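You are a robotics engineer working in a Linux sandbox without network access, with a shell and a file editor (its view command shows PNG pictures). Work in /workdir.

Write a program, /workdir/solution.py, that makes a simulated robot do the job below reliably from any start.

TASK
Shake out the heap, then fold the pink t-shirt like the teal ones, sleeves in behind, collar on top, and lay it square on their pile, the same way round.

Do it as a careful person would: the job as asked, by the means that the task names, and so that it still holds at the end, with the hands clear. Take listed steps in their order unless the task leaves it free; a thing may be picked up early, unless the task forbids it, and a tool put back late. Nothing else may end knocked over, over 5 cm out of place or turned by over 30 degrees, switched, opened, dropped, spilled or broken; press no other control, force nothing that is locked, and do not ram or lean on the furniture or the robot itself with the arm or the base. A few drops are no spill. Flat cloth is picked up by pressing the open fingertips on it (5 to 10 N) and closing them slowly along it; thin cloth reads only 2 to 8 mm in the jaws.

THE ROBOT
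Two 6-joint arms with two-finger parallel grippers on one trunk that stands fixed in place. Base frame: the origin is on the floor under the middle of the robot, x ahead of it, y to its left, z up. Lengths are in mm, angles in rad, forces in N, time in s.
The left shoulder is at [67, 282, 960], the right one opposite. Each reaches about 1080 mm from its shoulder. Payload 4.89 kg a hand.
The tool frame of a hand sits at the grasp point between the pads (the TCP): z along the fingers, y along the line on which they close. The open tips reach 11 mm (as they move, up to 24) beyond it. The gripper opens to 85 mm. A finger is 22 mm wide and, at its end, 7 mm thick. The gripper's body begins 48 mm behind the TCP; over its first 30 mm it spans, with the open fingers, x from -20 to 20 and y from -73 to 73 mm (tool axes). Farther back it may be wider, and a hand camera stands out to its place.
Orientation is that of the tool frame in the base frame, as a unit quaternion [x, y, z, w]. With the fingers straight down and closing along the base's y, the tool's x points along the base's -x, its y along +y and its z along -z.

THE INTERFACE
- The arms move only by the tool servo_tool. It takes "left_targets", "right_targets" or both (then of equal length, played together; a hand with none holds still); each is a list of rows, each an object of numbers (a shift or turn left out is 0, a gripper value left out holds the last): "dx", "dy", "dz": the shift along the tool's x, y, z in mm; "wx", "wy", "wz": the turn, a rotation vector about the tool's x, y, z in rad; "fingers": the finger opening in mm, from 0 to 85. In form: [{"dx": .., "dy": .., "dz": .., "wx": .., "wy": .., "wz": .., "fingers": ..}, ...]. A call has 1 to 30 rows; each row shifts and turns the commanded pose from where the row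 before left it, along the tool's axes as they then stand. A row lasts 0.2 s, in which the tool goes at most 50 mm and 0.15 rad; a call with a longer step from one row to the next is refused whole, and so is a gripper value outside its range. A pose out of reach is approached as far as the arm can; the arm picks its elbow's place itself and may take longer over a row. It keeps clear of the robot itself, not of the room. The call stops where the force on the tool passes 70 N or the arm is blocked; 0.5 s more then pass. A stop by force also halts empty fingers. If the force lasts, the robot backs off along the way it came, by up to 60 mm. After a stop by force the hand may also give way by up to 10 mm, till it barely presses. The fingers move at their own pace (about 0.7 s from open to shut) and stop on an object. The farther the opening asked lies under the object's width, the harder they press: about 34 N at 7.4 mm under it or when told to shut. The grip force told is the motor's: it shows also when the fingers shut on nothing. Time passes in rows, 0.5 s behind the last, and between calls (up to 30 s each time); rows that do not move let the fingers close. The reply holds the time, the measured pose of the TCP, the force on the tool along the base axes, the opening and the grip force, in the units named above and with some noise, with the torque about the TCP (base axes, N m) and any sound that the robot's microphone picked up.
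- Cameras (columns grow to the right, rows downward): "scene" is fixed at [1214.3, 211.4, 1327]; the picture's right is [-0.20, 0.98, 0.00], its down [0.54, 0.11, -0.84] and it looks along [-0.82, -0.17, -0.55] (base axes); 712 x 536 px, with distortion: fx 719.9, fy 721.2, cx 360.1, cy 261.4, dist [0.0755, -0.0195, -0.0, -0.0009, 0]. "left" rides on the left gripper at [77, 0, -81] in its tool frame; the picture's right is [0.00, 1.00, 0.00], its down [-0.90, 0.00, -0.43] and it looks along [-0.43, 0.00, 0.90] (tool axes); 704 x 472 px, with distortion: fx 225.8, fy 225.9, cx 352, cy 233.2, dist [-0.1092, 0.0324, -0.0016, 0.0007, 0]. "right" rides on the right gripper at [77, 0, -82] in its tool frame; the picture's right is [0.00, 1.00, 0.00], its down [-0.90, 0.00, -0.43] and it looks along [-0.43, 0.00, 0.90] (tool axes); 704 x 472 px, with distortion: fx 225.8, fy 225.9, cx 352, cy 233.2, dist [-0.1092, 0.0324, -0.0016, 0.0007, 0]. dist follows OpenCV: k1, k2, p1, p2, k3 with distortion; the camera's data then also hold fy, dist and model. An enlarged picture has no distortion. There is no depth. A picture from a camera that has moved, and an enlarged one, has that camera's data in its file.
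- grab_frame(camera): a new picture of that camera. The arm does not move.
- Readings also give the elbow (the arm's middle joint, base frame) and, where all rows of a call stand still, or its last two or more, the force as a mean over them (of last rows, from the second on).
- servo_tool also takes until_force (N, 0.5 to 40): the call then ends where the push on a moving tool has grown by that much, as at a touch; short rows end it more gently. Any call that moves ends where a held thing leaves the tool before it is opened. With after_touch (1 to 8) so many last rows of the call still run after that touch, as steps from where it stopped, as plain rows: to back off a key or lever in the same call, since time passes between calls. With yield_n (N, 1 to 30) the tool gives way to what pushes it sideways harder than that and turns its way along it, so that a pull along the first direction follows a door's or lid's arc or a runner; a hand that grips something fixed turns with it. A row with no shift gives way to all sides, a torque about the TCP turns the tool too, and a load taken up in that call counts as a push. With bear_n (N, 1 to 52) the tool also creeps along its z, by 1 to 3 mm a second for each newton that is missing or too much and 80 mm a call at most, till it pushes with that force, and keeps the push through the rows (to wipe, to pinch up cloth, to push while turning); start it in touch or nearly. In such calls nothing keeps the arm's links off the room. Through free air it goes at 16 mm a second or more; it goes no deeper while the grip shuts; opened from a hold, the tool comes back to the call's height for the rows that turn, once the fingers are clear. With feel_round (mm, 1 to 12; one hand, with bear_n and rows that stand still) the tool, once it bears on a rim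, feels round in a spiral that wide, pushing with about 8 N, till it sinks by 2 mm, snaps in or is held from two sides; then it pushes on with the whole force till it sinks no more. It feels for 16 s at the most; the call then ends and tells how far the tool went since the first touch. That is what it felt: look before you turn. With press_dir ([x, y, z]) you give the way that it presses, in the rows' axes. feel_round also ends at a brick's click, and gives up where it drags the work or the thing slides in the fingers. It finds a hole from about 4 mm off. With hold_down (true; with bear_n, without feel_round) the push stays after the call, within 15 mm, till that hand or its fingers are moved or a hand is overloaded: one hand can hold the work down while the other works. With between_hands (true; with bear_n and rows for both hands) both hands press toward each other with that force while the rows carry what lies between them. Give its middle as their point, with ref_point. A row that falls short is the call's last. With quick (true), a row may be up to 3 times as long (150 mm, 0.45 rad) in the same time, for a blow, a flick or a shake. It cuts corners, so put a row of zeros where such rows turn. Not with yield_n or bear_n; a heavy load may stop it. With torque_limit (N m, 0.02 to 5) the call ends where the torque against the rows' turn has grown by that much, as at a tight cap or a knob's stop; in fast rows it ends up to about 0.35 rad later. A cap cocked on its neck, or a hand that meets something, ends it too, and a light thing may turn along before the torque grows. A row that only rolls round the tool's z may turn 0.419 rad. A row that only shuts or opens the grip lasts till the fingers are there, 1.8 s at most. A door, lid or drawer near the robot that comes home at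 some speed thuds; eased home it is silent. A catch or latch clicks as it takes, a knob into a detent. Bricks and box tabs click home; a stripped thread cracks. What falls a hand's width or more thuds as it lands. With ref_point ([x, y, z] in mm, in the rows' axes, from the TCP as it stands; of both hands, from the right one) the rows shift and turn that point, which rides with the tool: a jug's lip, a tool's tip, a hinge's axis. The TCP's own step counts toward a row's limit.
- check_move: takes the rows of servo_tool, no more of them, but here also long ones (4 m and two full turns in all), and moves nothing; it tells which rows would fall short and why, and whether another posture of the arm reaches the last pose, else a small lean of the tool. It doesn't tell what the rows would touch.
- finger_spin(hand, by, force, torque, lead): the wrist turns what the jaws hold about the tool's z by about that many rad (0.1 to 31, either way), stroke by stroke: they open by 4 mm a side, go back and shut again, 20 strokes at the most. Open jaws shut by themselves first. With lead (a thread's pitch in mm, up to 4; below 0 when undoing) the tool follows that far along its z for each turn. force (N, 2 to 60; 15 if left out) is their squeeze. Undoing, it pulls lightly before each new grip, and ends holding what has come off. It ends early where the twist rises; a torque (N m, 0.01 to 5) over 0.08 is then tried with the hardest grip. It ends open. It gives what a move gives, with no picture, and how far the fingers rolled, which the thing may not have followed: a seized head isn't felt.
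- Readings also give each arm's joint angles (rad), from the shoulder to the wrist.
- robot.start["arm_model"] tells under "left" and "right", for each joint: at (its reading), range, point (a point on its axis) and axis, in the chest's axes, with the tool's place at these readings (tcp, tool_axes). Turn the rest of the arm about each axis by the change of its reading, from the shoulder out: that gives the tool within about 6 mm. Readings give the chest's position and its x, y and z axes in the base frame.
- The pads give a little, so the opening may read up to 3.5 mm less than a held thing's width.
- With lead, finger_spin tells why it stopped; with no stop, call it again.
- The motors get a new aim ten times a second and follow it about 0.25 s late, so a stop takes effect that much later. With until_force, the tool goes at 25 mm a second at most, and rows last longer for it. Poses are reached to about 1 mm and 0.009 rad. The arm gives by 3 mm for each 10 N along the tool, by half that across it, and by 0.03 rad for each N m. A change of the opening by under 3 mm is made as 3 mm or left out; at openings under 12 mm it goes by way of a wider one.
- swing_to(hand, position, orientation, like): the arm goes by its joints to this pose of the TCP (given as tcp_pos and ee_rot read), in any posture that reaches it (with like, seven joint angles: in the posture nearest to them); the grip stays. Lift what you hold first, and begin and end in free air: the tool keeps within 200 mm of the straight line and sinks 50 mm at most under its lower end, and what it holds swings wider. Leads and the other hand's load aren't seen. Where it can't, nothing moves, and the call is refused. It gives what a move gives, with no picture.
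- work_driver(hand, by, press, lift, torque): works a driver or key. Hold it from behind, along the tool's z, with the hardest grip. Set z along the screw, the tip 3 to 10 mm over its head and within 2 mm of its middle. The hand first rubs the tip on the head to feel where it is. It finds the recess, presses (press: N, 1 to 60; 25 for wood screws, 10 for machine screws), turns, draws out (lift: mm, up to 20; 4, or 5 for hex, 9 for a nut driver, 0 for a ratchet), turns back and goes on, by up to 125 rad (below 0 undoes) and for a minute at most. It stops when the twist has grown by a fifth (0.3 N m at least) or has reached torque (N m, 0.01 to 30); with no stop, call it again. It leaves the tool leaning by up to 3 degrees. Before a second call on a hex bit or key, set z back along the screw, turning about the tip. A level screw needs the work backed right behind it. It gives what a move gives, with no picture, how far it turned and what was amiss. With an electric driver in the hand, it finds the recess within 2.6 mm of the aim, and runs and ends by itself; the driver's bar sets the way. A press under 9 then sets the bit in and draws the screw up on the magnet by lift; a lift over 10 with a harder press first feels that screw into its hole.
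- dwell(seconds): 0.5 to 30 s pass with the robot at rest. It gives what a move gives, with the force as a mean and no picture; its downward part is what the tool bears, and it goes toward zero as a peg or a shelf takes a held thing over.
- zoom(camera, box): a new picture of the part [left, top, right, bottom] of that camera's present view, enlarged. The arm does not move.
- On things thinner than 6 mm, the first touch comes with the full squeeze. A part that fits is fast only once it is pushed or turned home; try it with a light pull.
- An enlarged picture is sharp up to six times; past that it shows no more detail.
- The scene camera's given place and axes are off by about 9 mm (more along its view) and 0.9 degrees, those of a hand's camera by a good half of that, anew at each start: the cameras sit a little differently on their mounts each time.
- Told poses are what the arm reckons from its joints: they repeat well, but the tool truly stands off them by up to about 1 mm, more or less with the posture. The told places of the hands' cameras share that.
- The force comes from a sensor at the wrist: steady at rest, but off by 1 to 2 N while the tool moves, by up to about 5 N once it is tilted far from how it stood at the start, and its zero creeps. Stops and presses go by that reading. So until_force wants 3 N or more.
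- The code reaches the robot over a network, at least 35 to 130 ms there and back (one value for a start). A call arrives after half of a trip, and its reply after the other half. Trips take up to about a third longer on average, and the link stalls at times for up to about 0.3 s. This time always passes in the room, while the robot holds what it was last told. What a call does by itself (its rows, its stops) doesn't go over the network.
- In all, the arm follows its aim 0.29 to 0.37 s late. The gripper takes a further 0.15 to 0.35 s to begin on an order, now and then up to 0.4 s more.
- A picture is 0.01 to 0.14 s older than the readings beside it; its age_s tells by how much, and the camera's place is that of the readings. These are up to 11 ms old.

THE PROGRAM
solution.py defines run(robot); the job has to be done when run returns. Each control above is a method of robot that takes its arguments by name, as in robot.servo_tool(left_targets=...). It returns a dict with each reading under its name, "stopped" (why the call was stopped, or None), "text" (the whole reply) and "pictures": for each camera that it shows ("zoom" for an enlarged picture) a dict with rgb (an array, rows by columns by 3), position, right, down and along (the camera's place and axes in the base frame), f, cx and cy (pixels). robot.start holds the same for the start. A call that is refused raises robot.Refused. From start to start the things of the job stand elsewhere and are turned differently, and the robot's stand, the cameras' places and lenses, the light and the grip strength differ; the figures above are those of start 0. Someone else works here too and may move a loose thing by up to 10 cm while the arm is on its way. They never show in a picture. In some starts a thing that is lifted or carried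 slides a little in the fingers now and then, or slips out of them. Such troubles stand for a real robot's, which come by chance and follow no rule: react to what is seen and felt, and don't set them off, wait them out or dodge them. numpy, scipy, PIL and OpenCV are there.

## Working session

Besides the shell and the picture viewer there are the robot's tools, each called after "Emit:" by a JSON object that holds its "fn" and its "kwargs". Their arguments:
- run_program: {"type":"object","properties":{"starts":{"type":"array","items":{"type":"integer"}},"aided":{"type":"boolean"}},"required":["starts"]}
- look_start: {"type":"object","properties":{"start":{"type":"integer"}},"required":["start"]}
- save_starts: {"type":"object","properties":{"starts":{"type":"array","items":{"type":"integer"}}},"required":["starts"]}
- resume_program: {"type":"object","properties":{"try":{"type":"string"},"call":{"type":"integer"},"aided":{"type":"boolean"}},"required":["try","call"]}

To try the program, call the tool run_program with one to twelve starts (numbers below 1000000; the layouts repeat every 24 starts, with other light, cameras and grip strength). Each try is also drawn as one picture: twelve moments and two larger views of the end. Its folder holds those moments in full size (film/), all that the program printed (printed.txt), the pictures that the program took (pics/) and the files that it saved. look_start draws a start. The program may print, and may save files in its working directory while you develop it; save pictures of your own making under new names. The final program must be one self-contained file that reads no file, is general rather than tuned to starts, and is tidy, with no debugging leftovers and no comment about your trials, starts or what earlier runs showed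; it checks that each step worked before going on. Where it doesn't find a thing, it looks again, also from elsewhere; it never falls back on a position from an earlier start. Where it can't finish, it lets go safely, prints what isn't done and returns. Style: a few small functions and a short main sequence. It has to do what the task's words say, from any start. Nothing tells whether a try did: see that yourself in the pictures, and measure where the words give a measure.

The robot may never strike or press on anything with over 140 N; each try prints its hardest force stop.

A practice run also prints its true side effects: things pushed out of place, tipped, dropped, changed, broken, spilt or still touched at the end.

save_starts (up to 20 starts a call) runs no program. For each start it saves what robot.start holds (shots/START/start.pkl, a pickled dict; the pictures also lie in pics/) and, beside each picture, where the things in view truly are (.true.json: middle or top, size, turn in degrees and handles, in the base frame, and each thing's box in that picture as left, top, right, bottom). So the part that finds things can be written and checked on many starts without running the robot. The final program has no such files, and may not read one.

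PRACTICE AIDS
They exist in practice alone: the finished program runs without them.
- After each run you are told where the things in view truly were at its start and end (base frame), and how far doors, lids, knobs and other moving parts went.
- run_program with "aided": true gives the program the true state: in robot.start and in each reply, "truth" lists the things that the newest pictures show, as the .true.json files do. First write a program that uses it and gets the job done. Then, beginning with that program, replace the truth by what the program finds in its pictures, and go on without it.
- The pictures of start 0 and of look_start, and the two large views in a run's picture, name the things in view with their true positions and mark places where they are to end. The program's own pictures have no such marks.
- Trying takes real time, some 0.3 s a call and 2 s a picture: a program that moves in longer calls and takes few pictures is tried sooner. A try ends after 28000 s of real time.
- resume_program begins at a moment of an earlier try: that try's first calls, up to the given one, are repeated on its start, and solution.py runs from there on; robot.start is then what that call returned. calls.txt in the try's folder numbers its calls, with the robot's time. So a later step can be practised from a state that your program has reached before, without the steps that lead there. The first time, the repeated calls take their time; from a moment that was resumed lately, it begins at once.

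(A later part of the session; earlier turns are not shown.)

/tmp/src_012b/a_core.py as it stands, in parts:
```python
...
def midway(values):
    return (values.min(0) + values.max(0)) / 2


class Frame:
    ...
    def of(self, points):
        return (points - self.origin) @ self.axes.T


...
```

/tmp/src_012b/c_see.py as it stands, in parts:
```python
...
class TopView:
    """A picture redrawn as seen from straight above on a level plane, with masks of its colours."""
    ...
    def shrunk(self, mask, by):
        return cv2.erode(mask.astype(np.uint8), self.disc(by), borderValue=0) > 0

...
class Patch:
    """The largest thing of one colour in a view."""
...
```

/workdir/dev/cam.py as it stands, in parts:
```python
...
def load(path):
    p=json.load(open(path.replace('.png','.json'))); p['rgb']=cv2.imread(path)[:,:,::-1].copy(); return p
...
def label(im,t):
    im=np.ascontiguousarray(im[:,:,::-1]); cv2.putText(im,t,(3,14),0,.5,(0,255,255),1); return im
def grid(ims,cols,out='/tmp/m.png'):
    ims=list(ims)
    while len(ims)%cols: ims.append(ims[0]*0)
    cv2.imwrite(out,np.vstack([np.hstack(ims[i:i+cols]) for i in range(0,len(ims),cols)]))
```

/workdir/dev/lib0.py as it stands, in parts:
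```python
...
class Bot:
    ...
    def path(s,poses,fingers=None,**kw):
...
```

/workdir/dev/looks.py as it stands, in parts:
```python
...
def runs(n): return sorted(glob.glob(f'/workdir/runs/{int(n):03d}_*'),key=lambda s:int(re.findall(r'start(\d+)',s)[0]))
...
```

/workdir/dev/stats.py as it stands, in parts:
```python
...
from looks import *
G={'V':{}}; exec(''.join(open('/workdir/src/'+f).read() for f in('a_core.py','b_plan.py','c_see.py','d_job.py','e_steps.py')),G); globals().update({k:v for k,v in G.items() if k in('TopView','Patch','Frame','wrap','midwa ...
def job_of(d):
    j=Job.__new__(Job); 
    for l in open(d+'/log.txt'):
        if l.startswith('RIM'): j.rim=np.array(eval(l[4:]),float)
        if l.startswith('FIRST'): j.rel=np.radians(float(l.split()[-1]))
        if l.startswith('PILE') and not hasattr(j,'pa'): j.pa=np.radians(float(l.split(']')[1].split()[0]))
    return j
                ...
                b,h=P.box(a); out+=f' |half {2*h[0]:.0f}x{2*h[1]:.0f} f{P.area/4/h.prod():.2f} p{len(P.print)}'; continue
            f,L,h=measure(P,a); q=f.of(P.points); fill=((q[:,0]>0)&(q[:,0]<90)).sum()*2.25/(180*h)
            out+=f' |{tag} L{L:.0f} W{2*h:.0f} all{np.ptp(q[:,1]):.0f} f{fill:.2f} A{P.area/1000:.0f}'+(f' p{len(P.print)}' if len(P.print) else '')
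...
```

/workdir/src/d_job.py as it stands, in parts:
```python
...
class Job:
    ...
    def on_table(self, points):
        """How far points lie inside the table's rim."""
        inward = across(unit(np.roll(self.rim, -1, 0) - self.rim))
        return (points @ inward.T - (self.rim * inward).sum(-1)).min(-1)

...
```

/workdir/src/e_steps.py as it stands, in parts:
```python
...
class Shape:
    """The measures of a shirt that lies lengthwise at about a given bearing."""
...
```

```bash
cd /workdir; cat dev/overlay.py | head -40; grep -v '^[0-9]* ' runs/013_start922/log.txt | grep -v "glance\|undist" | sed -n '/fold_sides/,$p' | cut -c1-170; python dev/overlay.py 13 2 5 7 10 -t flat,strip -c 8 -r 2.4
```

```text
"""looks with the moves that follow them"""
import sys,re,ast; sys.path.insert(0,'/workdir/dev')
from looks import *
import argparse; A=argparse.ArgumentParser(); A.add_argument('n'); A.add_argument('sel',nargs='*',type=int); A.add_argument('-t',default='flat,strip'); A.add_argument('-r',type=float,default=1.6); A.add_argument('-c',type=int,default=5); A.add_argument('-H',type=int,default=270); A.add_argument('-m',type=int,default=9); A=A.parse_args(); ims=[]
for i,d in enumerate(runs(A.n)):
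    if A.sel and i not in A.sel: continue
    im=None; k=0
    for l in open(d+'/log.txt'):
        if l.startswith('LOOK') and l.split()[1]!='pile':
            t=l.split(); im=None
            if t[1] in A.t.split(',') and k<A.m:
                c=np.array([float(t[4]),float(t[5])]); turn=float(t[7]); k+=1
                im=label(view(pk(glob.glob(f'{d}/p{int(t[2]):03d}_*.pkl')[0]),c,float(t[6])+2,turn,A.H,A.r),t[1]+' '+d.split('start')[1]); ims.append(im)
        if l.startswith('MOVE') and im is not None:
            def px(p):
                q=np.array(p)-c; a=q[0]*np.cos(turn)+q[1]*np.sin(turn); b=-q[0]*np.sin(turn)+q[1]*np.cos(turn); return int((A.H-b)/A.r),int((A.H-a)/A.r)
            for h,a,b,le,tw in ast.literal_eval(l[l.index('['):]):
                col=(0,255,255) if h=='l' else (255,255,0); cv2.circle(im,px(a),3,col,1); cv2.arrowedLine(im,px(a),px(b),col,1,tipLength=.05); cv2.putText(im,le[4:]+'/'+tw[5:],(px(a)[0]+5,px(a)[1]),0,.33,col,1)
grid(ims,A.c)
STEP fold_sides
MOVE cost 0.0 [('l', [529, 143], [718, 148], 'lean0.0', 'twist0.00'), ('r', [586, -125], [689, -122], 'lean0.0', 'twist0.00')]
LOOK strip 65 at 764 37 741 0.039 area 73030 print 0 left
measure [ 752 -149] 90.2 L 384 W 204 all 237   collar [724 224]
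MOVE cost 0.0 [('l', [860, 125], [720, 121], 'lean0.0', 'twist0.00'), ('r', [832, -118], [751, -120], 'lean0.0', 'twist0.00')]
DISTURBED
TROUBLE in pinch : the shirt was moved
LOOK strip 70 at 766 36 741 0.039 area 72837 print 0 left
measure [ 752 -149] 90.2 L 384 W 204 all 235   collar [724 224]
MOVE cost 0.0 [('l', [860, 125], [720, 121], 'lean0.0', 'twist0.00'), ('r', [832, -118], [750, -120], 'lean0.0', 'twist0.00')]
DISTURBED
TROUBLE in pinch : the shirt was moved
LOOK strip 75 at 766 35 741 0.039 area 72969 print 0 left
measure [ 752 -150] 89.2 L 383 W 204 all 231   collar [726 222]
MOVE cost 0.0 [('l', [861, 124], [719, 120], 'lean0.0', 'twist0.00'), ('r', [833, -118], [750, -120], 'lean0.0', 'twist0.00')]
DISTURBED
TROUBLE in pinch : the shirt was moved
LOOK strip 80 at 766 36 741 0.039 area 72967 print 0 left
measure [ 752 -150] 90.2 L 384 W 204 all 235   collar [725 223]
MOVE cost 0.0 [('l', [861, 125], [719, 120], 'lean0.0', 'twist0.00'), ('r', [833, -118], [750, -120], 'lean0.0', 'twist0.00')]
DISTURBED
TROUBLE in pinch : the shirt was moved
LOOK strip 85 at 766 36 741 0.039 area 72929 print 0 left
measure [ 754 -150] 91.2 L 385 W 204 all 241   collar [723 223]
MOVE cost 0.0 [('l', [861, 125], [719, 120], 'lean0.0', 'twist0.00'), ('r', [833, -118], [750, -120], 'lean0.0', 'twist0.00')]
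DISTURBED
TROUBLE in pinch : the shirt was moved
LOOK strip 90 at 766 36 741 0.039 area 72904 print 0 left
measure [ 753 -150] 90.2 L 384 W 204 all 237   collar [724 223]
MOVE cost 0.0 [('l', [861, 125], [719, 121], 'lean0.0', 'twist0.00'), ('r', [833, -118], [750, -120], 'lean0.0', 'twist0.00')]
DISTURBED
TROUBLE in pinch : the shirt was moved
LOOK strip 95 at 766 35 741 0.039 area 73010 print 0 left
measure [ 752 -149] 90.2 L 383 W 204 all 235   collar [726 222]
TROUBLE in fold_sides : the sleeves are not folded in
TROUBLE in fold : the sleeves are not folded in
END
```

View /tmp/m.png

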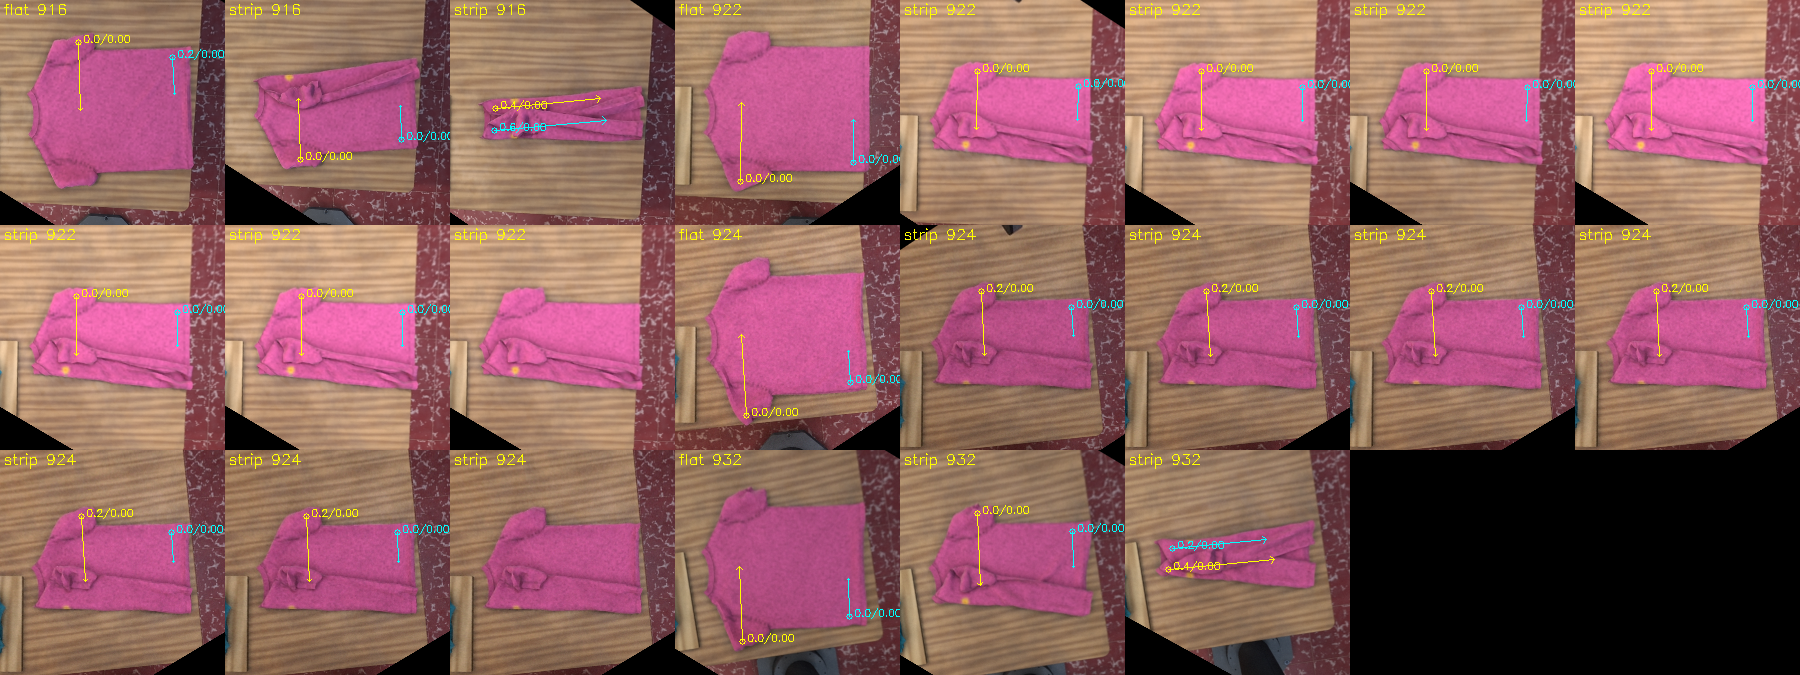

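```bash
cd /workdir; sed -n '/^def turning_in/,/^def halving/p' runs/012_start890/solution.py; sed -n '/^def over\|^def arch/,/^$/p' runs/012_start890/solution.py; for s in 890 897 904; do grep "^MOVE\|^measure\|^PILE" runs/012_start$s/log.txt | sed -n '1p;4,7p' | cut -c1-150; done; for d in runs/013*; do echo $d $(grep -h "^glance" $d/log.txt | awk '{printf "%d/%d ", $3/1000,$5}'); done; grep -h "^PILE" runs/013*/log.txt | awk '{print $(NF-1),$NF}' | tr '\n' ' '
```

```text
def turning_in(job, shirt, points):
    """Folds points of the shirt's edge, given as along and aside, over the line of the pile's width."""
    tracks = []
    for along, aside in points:
        side, half = np.sign(aside), job.pile_half[1] + np.interp(along, [50, 250], [-6, 3])
        held = on_bare_table(job, shirt.at(along, aside - 22 * side), -side * shirt.axes[1], 44)
        end = min(2 * half - abs(shirt.of(held)[1]), half - 25)
        tracks.append(fold_track(held, shirt.at(along, side * end), 12))
    return Move(job, tracks)


def halving(job, shirt, shoulders, length):
PILE [692.7 138.4] 83.8 [192. 178.]
measure [ 781 -397] 97.3 L 388 W 289
MOVE cost 0.0 [('r', [656, -375], [731, -365], 'lean0.0', 'twist0.00'), ('l', [594, -109], [707, -95], 'lean0.0', 'twist0.00')]
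MOVE cost 2.4 [('r', [896, -344], [821, -354], 'lean0.0', 'twist0.00'), ('l', [912, -111], [764, -130], 'lean0.8', 'twist0.35')]
measure [ 778 -402] 96.8 L 390 W 181
PILE [536.7 116.7] 93.8 [194. 180.]
measure [ 611 -432] 94.3 L 380 W 288
MOVE cost 0.0 [('r', [488, -404], [562, -398], 'lean0.0', 'twist0.00'), ('l', [443, -174], [553, -166], 'lean0.0', 'twist0.00')]
MOVE cost 0.3 [('r', [730, -386], [655, -392], 'lean0.0', 'twist0.00'), ('l', [762, -156], [606, -168], 'lean0.4', 'twist0.00')]
measure [ 613 -435] 96.3 L 380 W 177
PILE [553.2 240.5] 80.0 [196. 182.]
measure [ 575 -357] 85.5 L 404 W 301
MOVE cost 0.0 [('r', [452, -309], [535, -316], 'lean0.0', 'twist0.00'), ('l', [439, -38], [572, -48], 'lean0.0', 'twist0.00')]
MOVE cost 0.1 [('r', [708, -329], [618, -322], 'lean0.0', 'twist0.00'), ('l', [755, -79], [629, -69], 'lean0.0', 'twist0.00')]
measure [ 577 -362] 87.0 L 403 W 189
runs/013_start912 27/0 26/9 82/49590 63/0 118/62973 123/18 77/31140 78/207 46/22572 46/0 30/11799 30/0 31/90 31/1089 33/81 32/99 32/0
runs/013_start915 36/0 27/108 89/13320 85/0 128/31833 133/108 88/24246 84/0 50/31284 50/0 43/1494 43/0
runs/013_start916 33/0 37/0 46/36315 48/0 53/23661 27/72 51/72 49/0 14/30132 11/0 13/396 10/0 14/0
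runs/013_start918 33/0 27/0 84/32778 80/0 112/18522 88/0 76/19521 82/0 46/22185 48/0 33/12825 33/0 34/0 33/0 35/0 33/0 34/54
runs/013_start920 29/0 28/0 86/30753 57/216 113/9207 117/0 76/28080 37/216 68/225 68/0 51/13383 26/0 37/6777 37/0
runs/013_start922 25/0 14/0 61/28125 61/0 92/31014 92/0 51/31032 25/2088 51/2088 24/2385 51/2385 24/2448 51/2448 24/1728 51/1728 24/2295 51/2295 25/2106 51/2106
runs/013_start923 27/0 12/0 17/6030 11/0 34/2259 35/0 29/2889 10/0 25/0 25/0 23/396 3/0 16/0 17/0 0/12870 0/0 0/0 0/0 1/0
runs/013_start924 27/0 20/0 60/18594 60/0 71/9504 73/0 38/25686 13/792 38/792 14/963 38/963 14/819 38/819 13/1548 38/1548 13/927 38/927 13/1908 38/1899
runs/013_start926 28/0 28/0 68/25380 39/0 82/13293 85/0 44/29430 34/0 31/7074 31/0 15/11619 15/0 15/0 12/1071 12/0 8/1152 9/0
runs/013_start931 30/0 27/0 71/26055 44/0 100/19260 102/0 59/32670 33/828 59/828 33/909 59/909 33/828 59/828 33/846 59/846 33/801 59/801 32/855 58/855
runs/013_start932 37/0 29/0 66/18378 67/0 84/11565 82/0 50/28449 30/0 51/0 47/0 33/9324 33/0 29/0 32/0 31/0
runs/013_start935 27/0 24/0 87/23346 57/0 114/11691 111/0 72/26352 32/693 71/693 31/657 71/657 31/639 71/639 31/702 73/702 31/639 71/639 32/684 71/684
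[191. 177.] [191. 177.] [191. 177.] [191. 176.] [189. 175.] [197. 181.] [197. 182.] [196. 182.] [196. 182.] [197. 181.] [196. 182.] [198. 184.] [192. 178.] [197. 178.] [195. 179.] [195. 179.] [195. 180.] [191. 174.] [190. 176.] [190. 176.] [191. 176.] [193. 178.] [195. 179.] [195. 180.] [194. 181.] [192. 178.] 
```

```bash
cd /workdir; ls runs/013_start922/pics | head -40 | tr '\n' ' '; python dev/overlay.py 13 0 1 3 4 6 8 9 11 -t flat,strip -c 8 -r 2.4 -m 4
```

```text
000_left.json 000_left.png 000_right.json 000_right.png 000_scene.json 000_scene.png 002_left.json 002_left.png 003_right.json 003_right.png 006_zoom.json 006_zoom.png 008_zoom.json 008_zoom.png 021_zoom.json 021_zoom.png 022_left.json 022_left.png 025_zoom.json 025_zoom.png 027_zoom.json 027_zoom.png 030_zoom.json 030_zoom.png 031_left.json 031_left.png 033_zoom.json 033_zoom.png 034_scene.json 034_scene.png 036_scene.json 036_scene.png 051_zoom.json 051_zoom.png 052_scene.json 052_scene.png 054_scene.json 054_scene.png 067_zoom.json 067_zoom.png 
```

View /tmp/m.png

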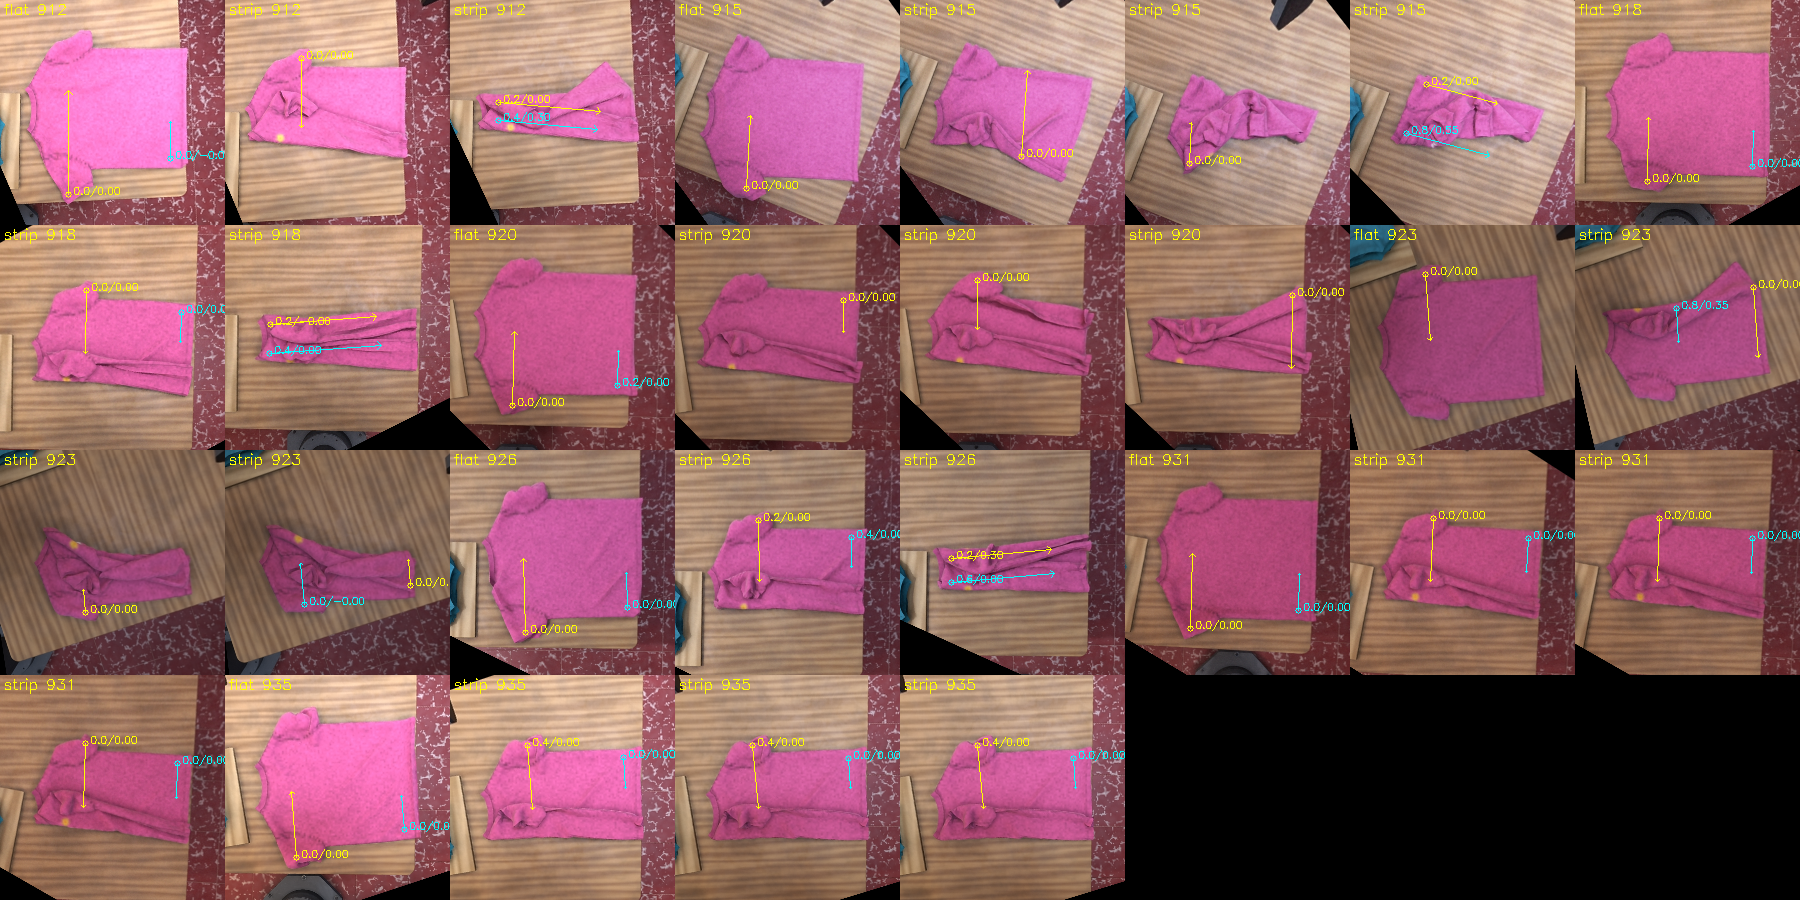

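```bash
cd /workdir; sed -i "s/'measure','Job')/'Shape','Job')/; s/f,L,h=measure(P,a);/S=Shape(P,a); f,L,h=S.frame,S.length,S.width\/2;/" dev/stats.py; cat > dev/foldfit.py <<'E'
"""fold lines against the pulls"""
import sys,ast; sys.path.insert(0,'/workdir/dev')
from stats import *
for n in sys.argv[1:]:
  for d in runs(n):
    j=job_of(d); fr=None; pend=[]; last=None; cnt=0
    for l in open(d+'/log.txt'):
        if l.startswith('TROUBLE in pinch') and pend: pend.pop()
        if l.startswith('STEP fold_in_half'): break
        if l.startswith('MOVE') and fr: pend.append(ast.literal_eval(l[l.index('['):]))
        if l.startswith('LOOK') and l.split()[1] in('flat','strip'):
            t=l.split(); v=TopView(pk(glob.glob(f'{d}/p{int(t[2]):03d}_*.pkl')[0]),np.array([float(t[4]),float(t[5])]),float(t[6])+2); P=Patch(v,'pink',j.on_table(v.places)>-70)
            if t[1]=='flat': fr=Shape(P,float(t[7])+np.pi/2).frame; pend=[]; last=fr.of(P.outline); continue
            q=fr.of(P.outline); edge=lambda q,a,s:(s*q[np.abs(q[:,0]-a)<8,1]).max() if (np.abs(q[:,0]-a)<8).any() else np.nan
            for m in pend:
                cnt+=1
                if cnt>3: break
                pts=sorted((fr.of(np.array(a))[0],fr.of(np.array(a))[1],fr.of(np.array(b))[1],h,le) for h,a,b,le,tw in m); s=np.sign(pts[0][1])
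                print(d.split('start')[1],'%+d'%s,' | '.join(f'al{a:4.0f} held{s*y:4.0f} end{s*e:4.0f} aim{s*(y+e)/2:4.0f} {le[4:]}' for a,y,e,h,le in pts).ljust(80),'-> edge',*['%4.0f'%edge(q,a,s) for a in(35,100,170,240,300)],*(['other shift']+['%3.0f'%(edge(q,a,-s)-edge(last,a,-s)) for a in(35,170,300)] if len(pend)==1 else []))
            pend=[]; last=q
E
python dev/foldfit.py 13 12
```

```text
912 +1 al  40 held 123 end  33 aim  78 0.0 | al 284 held 207 end -43 aim  82 0.0        -> edge   72   64   51   44   36 other shift  -0   1  -1
912 -1 al 249 held 166 end   0 aim  83 0.0                                              -> edge   87  119   61   50   51 other shift  -7   0   3
915 +1 al 263 held 176 end   0 aim  88 0.0                                              -> edge   71  115   85   55   53 other shift -11  -2  -2
915 +1 al 156 held  74 end-134 aim -30 0.0                                              -> edge  -46  -56  -45   -9   44 other shift   6  26   2
915 +1 al 298 held  23 end -77 aim -27 0.0                                              -> edge  -48  -57  -46  -24  -22 other shift   1  -3  -2
916 -1 al  38 held 122 end  33 aim  78 0.2 | al 263 held 166 end   2 aim  84 0.0        -> edge   73   67   59   50   44 other shift  -5  -2  -2
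916 +1 al  38 held 119 end  38 aim  78 0.0 | al 283 held 158 end  12 aim  85 0.0        -> edge   57   57   52   46   42 other shift  -3  -1   3
918 +1 al  38 held 127 end  39 aim  83 0.0 | al 290 held 169 end  14 aim  92 0.0        -> edge   79   69   60   53   53 other shift  -8  -1   1
918 -1 al  38 held 119 end  46 aim  82 0.0 | al 267 held 166 end  15 aim  90 0.0        -> edge   80   72   66   55   52 other shift -12  -1   3
920 +1 al  37 held 121 end  39 aim  80 0.2 | al 288 held 177 end  -0 aim  89 0.0        -> edge   78   73   66   58   52 other shift  -5  -4  -2
920 -1 al  39 held 118 end  41 aim  80 0.0                                              -> edge   90   97  104  160  155 other shift  -2  -0  -0
920 -1 al 266 held 143 end  24 aim  84 0.0                                              -> edge  134   97   62   52   45 other shift  -0   4   6
922 +1 al  39 held 129 end  26 aim  77 0.0 | al 309 held 175 end -14 aim  81 0.0        -> edge   65   61   54   44   37 other shift -11  -8 -10
923 -1 al 262 held 168 end   9 aim  88 0.0                                              -> edge  115  116   63   50   42 other shift  -8  -2  -1
923 -1 al  25 held  72 end -96 aim -12 0.0 | al 213 held  37 end -46 aim  -4 0.8        -> edge  -31  -41  -32  -10   26 other shift  10   9   6
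923 +1 al 264 held 168 end 114 aim 141 0.0                                              -> edge  151  149  144  169  163 other shift  -4  11  11
924 +1 al  38 held 122 end  44 aim  83 0.0 | al 291 held 188 end  -7 aim  91 0.0        -> edge   78   68   63   57   48 other shift  -3  -2  -0
926 +1 al  38 held 121 end  38 aim  80 0.0 | al 284 held 178 end  -1 aim  88 0.0        -> edge   66   58   53   51   39 other shift  -4  -1   0
926 -1 al  38 held 115 end  43 aim  79 0.4 | al 261 held 160 end  14 aim  87 0.2        -> edge   75   66   59   57   47 other shift  -5   3   6
931 +1 al  39 held 122 end  33 aim  78 0.0 | al 299 held 172 end -10 aim  81 0.0        -> edge   71   60   52   46   41 other shift  -6  -0  -0
932 +1 al  37 held 124 end  33 aim  78 0.0 | al 297 held 174 end  -6 aim  84 0.0        -> edge   82   71   59   49   44 other shift  -4  -1  -3
932 -1 al  38 held 120 end  34 aim  77 0.0 | al 265 held 171 end  -3 aim  84 0.0        -> edge   77   68   62   50   42 other shift  -3   2   0
935 +1 al  38 held 123 end  41 aim  82 0.0 | al 303 held 170 end  10 aim  90 0.0        -> edge   78   71   62   56   54 other shift  -3  -0  -0
889 +1 al  38 held 116 end  50 aim  83 0.0 | al 298 held 143 end  41 aim  92 0.0        -> edge   85   90   89   86   86
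889 -1 al  38 held 123 end  42 aim  82 0.4                                              -> edge   85  105  130  177  176
890 +1 al  39 held 121 end  46 aim  83 0.0 | al 310 held 149 end  35 aim  92 0.0        -> edge   86   91   92   90   89
890 -1 al  39 held 121 end  45 aim  83 0.0 | al 268 held 166 end  17 aim  92 0.8        -> edge   86   86   89   91   96
891 +1 al  37 held 120 end  46 aim  83 0.6 | al 257 held 115 end  68 aim  91 0.8        -> edge   73   77   86  128  120
891 -1 al  38 held 121 end  43 aim  82 0.0                                              -> edge   92   94   93   91   82
891 -1 al 285 held 176 end   5 aim  91 0.0                                              -> edge   92   94   93   91   82
893 +1 al  38 held 122 end  46 aim  84 0.0 | al 291 held 145 end  42 aim  94 0.0        -> edge   85   92   93   90   91
893 -1 al  38 held 122 end  44 aim  83 0.4 | al 257 held 161 end  24 aim  92 0.2        -> edge   92   96   95   94   97
895 +1 al  40 held  70 end  56 aim  63 0.0 | al 297 held 163 end  17 aim  90 0.6        -> edge  107   76   77   84   84
895 -1 al  37 held 125 end  34 aim  80 0.0 | al 280 held 175 end   2 aim  88 0.0        -> edge   92   92   92   93   95
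895 +1 al  29 held  29 end  56 aim  42 0.0                                              -> edge  126   93   87   87   84 other shift -56 -26   1
896 +1 al  37 held 125 end  45 aim  85 0.0 | al 299 held 128 end  60 aim  94 0.0        -> edge   87   91   91   89   94
896 -1 al  38 held 124 end  44 aim  84 0.0                                              -> edge   95  101  103  101   99
896 -1 al 287 held 163 end  24 aim  93 0.0                                              -> edge   95  101  103  101   99
897 +1 al  38 held 122 end  47 aim  85 0.0 | al 271 held 149 end  39 aim  94 0.0        -> edge   87   91   88   87   90
897 -1 al  38 held 121 end  46 aim  83 0.0 | al 265 held 170 end  14 aim  92 0.4        -> edge   86   86   83   85   89
899 +1 al  39 held 121 end  48 aim  84 0.0 | al 295 held 146 end  41 aim  93 0.0        -> edge   95   96   97   98   99
899 -1 al  38 held 117 end  48 aim  83 0.0                                              -> edge   90  100  100   93   89
899 -1 al 275 held 165 end  18 aim  92 0.0                                              -> edge   90  100  100   93   89
901 +1 al  38 held 129 end  45 aim  87 0.0 | al 281 held 127 end  64 aim  95 0.0        -> edge   93   93   90   88   93
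901 -1 al  38 held 127 end  44 aim  86 0.2 | al 249 held 172 end  16 aim  94 0.4        -> edge   92   97  100  104  113
901 -1 al 297 held  95 end  70 aim  82 0.0                                              -> edge   92   99  100  101   93 other shift   0   1  -1
904 +1 al  39 held 128 end  44 aim  86 0.0 | al 309 held 159 end  26 aim  93 0.0        -> edge   86   92   96   97   97
904 -1 al  37 held 129 end  39 aim  84 0.0 | al 290 held 159 end  32 aim  95 0.0        -> edge   95   94   93   91   93
906 +1 al  38 held 122 end  49 aim  85 0.0 | al 259 held 119 end  69 aim  94 0.0        -> edge   92   96   96  121  141
906 -1 al  37 held 116 end  52 aim  84 0.6                                              -> edge  100  111  129  202  155
906 +1 al 278 held 108 end  69 aim  89 0.0                                              -> edge   92   96   92   96  100
910 +1 al  37 held 116 end  53 aim  85 0.0 | al 295 held 120 end  68 aim  94 0.0        -> edge   78   80   81   95   99
910 -1 al  36 held 125 end  43 aim  84 0.2 | al 264 held 172 end  14 aim  93 0.0        -> edge   90   90   95   94   96
```

```bash
cd /workdir; cat > /tmp/g.py <<'E'
import sys,json; sys.path.insert(0,'/workdir/dev')
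from stats import *
ims=[]
for s in(922,935,912):
    d=f'/workdir/runs/013_start{s}'; j=job_of(d); F=sorted(glob.glob(d+'/pics/*_scene.png'))
    k=7 if s!=912 else 13
    vs=[]
    for f in F[k:k+2]:
        p=json.load(open(f[:-3]+'json')); p['rgb']=cv2.imread(f)[...,::-1]; v=TopView(p,midway(j.rim),740,600,3); vs.append(v)
        ims.append(label(cv2.resize(np.ascontiguousarray(p['rgb']),(400,300)),f.split('/')[-1]))
        m=np.zeros(v.seen.shape+(3,),'u1'); m[v.seen]=60; m[v.masks['wood']]=(180,142,114); m[v.masks['pink']]=(255,0,255); ims.append(cv2.resize(m,(400,300)))
grid(ims,4)
E
python /tmp/g.py
```

```text
(no output)
```

View /tmp/m.png

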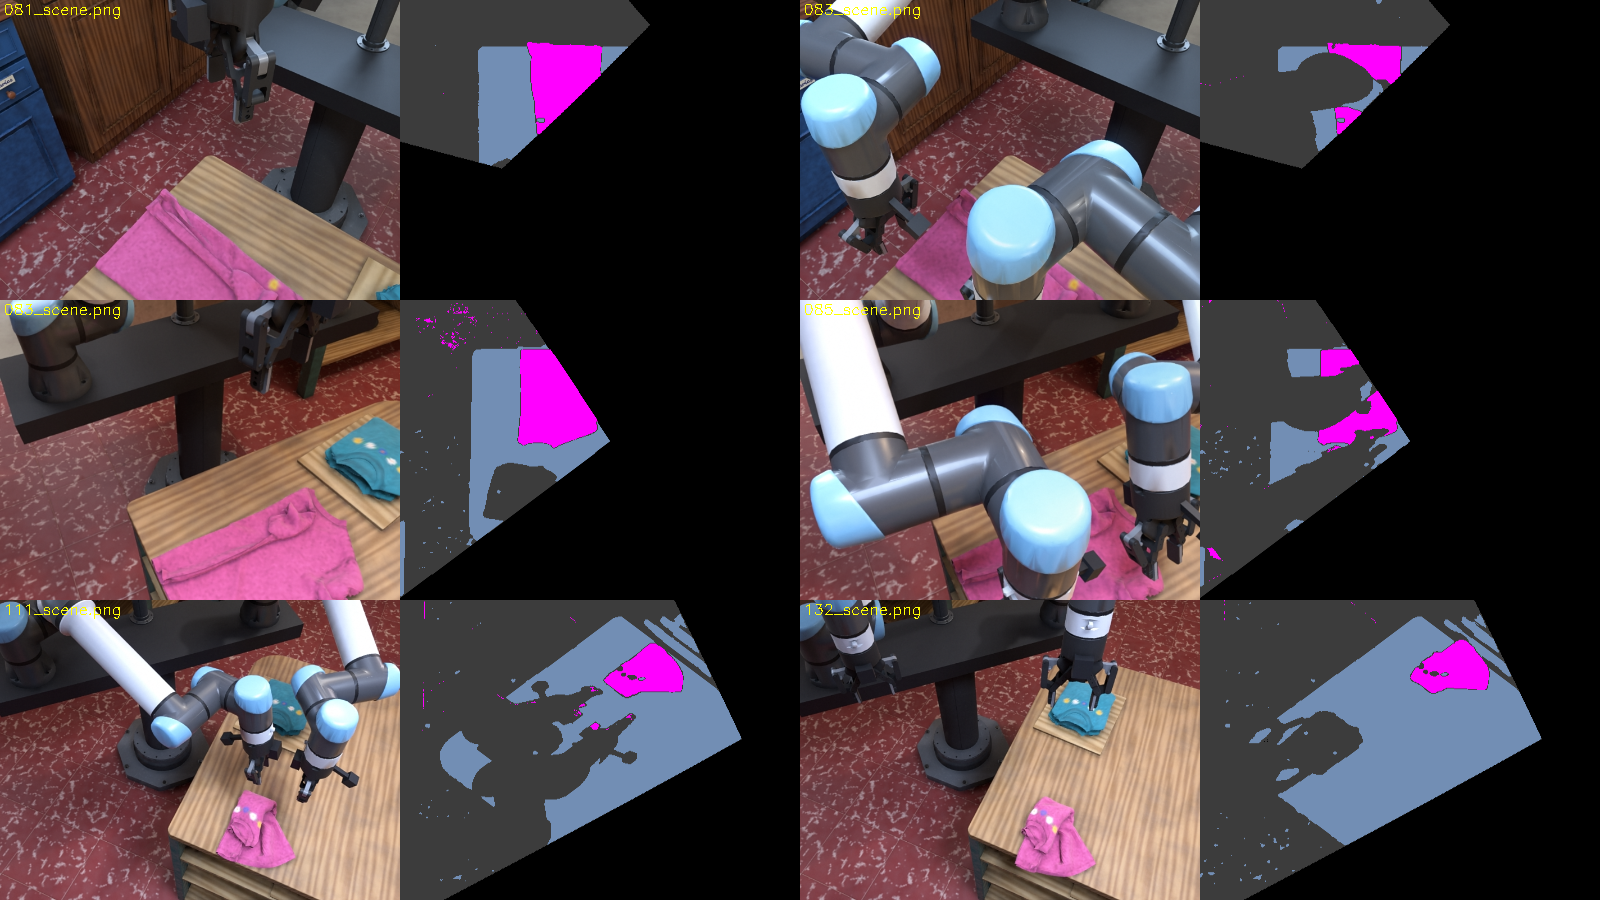

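```bash
cd /workdir; cat > /tmp/g.py <<'E'
import sys,json; sys.path.insert(0,'/workdir/dev')
from stats import *
for d in runs(13):
    j=job_of(d); F=sorted(glob.glob(d+'/pics/*_scene.png'))[1:]; log=[l for l in open(d+'/log.txt') if l.startswith(('glance','undist','DIST'))]
    ispinch=[i+1<len(log) and not log[i+1].startswith('glance') for i,l in enumerate(log) if l.startswith('glance')]
    vs=[]
    for f in F:
        p=json.load(open(f[:-3]+'json')); p['rgb']=cv2.imread(f)[...,::-1]; vs.append(TopView(p,midway(j.rim),740,600,3))
    on=j.on_table(vs[0].places)>0; out=[]
    for i in range(1,len(vs)):
        a,b=vs[i-1],vs[i]; r=[]
        for thr in(90,120):
            ch=(a.masks['wood']&b.masks['pink']|a.masks['pink']&b.masks['wood'])&on&(a.hsv[...,2]>thr)&(b.hsv[...,2]>thr); r.append(int(b.shrunk(ch,6).sum()*9))
        out.append(('P' if ispinch[i] else '')+'%d/%d'%tuple(r))
    print(d[-3:],*[o for o in out if o[0]=='P'],'|',*[o for o in out if o[0]!='P'][:4])
E
python /tmp/g.py
```

```text
912 P0/0 P0/0 P45/0 P0/0 P0/0 P0/0 P0/0 P0/0 | 47826/41886 61893/58194 30501/29853 22095/21780
915 P0/0 P0/0 P0/0 P0/0 P0/0 | 13005/12384 31014/27837 23661/22491 29736/27576
916 P0/0 P0/0 P81/81 P0/0 P0/0 P0/0 | 35559/32517 23535/22968 81/81 29934/29898
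918 P0/0 P0/0 P0/0 P0/0 P0/0 P0/0 P0/0 P0/0 | 31635/25812 17181/10782 18063/16506 22059/21834
920 P0/0 P153/0 P0/0 P189/0 P0/0 P0/0 | 30600/29880 8874/7956 28044/27936 198/9
922 P0/0 P0/0 P0/0 P1728/216 P2070/225 P2043/135 P1512/153 P1980/189 P1791/234 | 28116/27504 30897/30420 31014/30987 1728/216
923 P0/0 P0/0 P0/0 P0/0 P0/0 P0/0 P0/0 P0/0 P0/0 | 5958/5724 2187/2115 2835/2619 0/0
924 P0/0 P0/0 P0/0 P189/0 P45/0 P72/0 P387/0 P18/0 P405/0 | 18549/17991 9396/9297 25569/25515 189/0
926 P0/0 P0/0 P0/0 P0/0 P0/0 P0/0 P0/0 P0/0 | 24102/20664 13104/12519 29277/29160 6777/6435
931 P0/0 P0/0 P0/0 P540/0 P603/0 P558/0 P540/0 P531/0 P630/0 | 25749/24660 19305/19224 32670/32670 540/0
932 P0/0 P0/0 P0/0 P0/0 P0/0 P0/0 P0/0 | 17811/16758 11340/11088 28413/28413 0/0
935 P0/0 P0/0 P0/0 P657/324 P648/315 P648/306 P684/315 P621/297 P648/306 | 22887/21375 11583/11493 26271/26262 657/324
```

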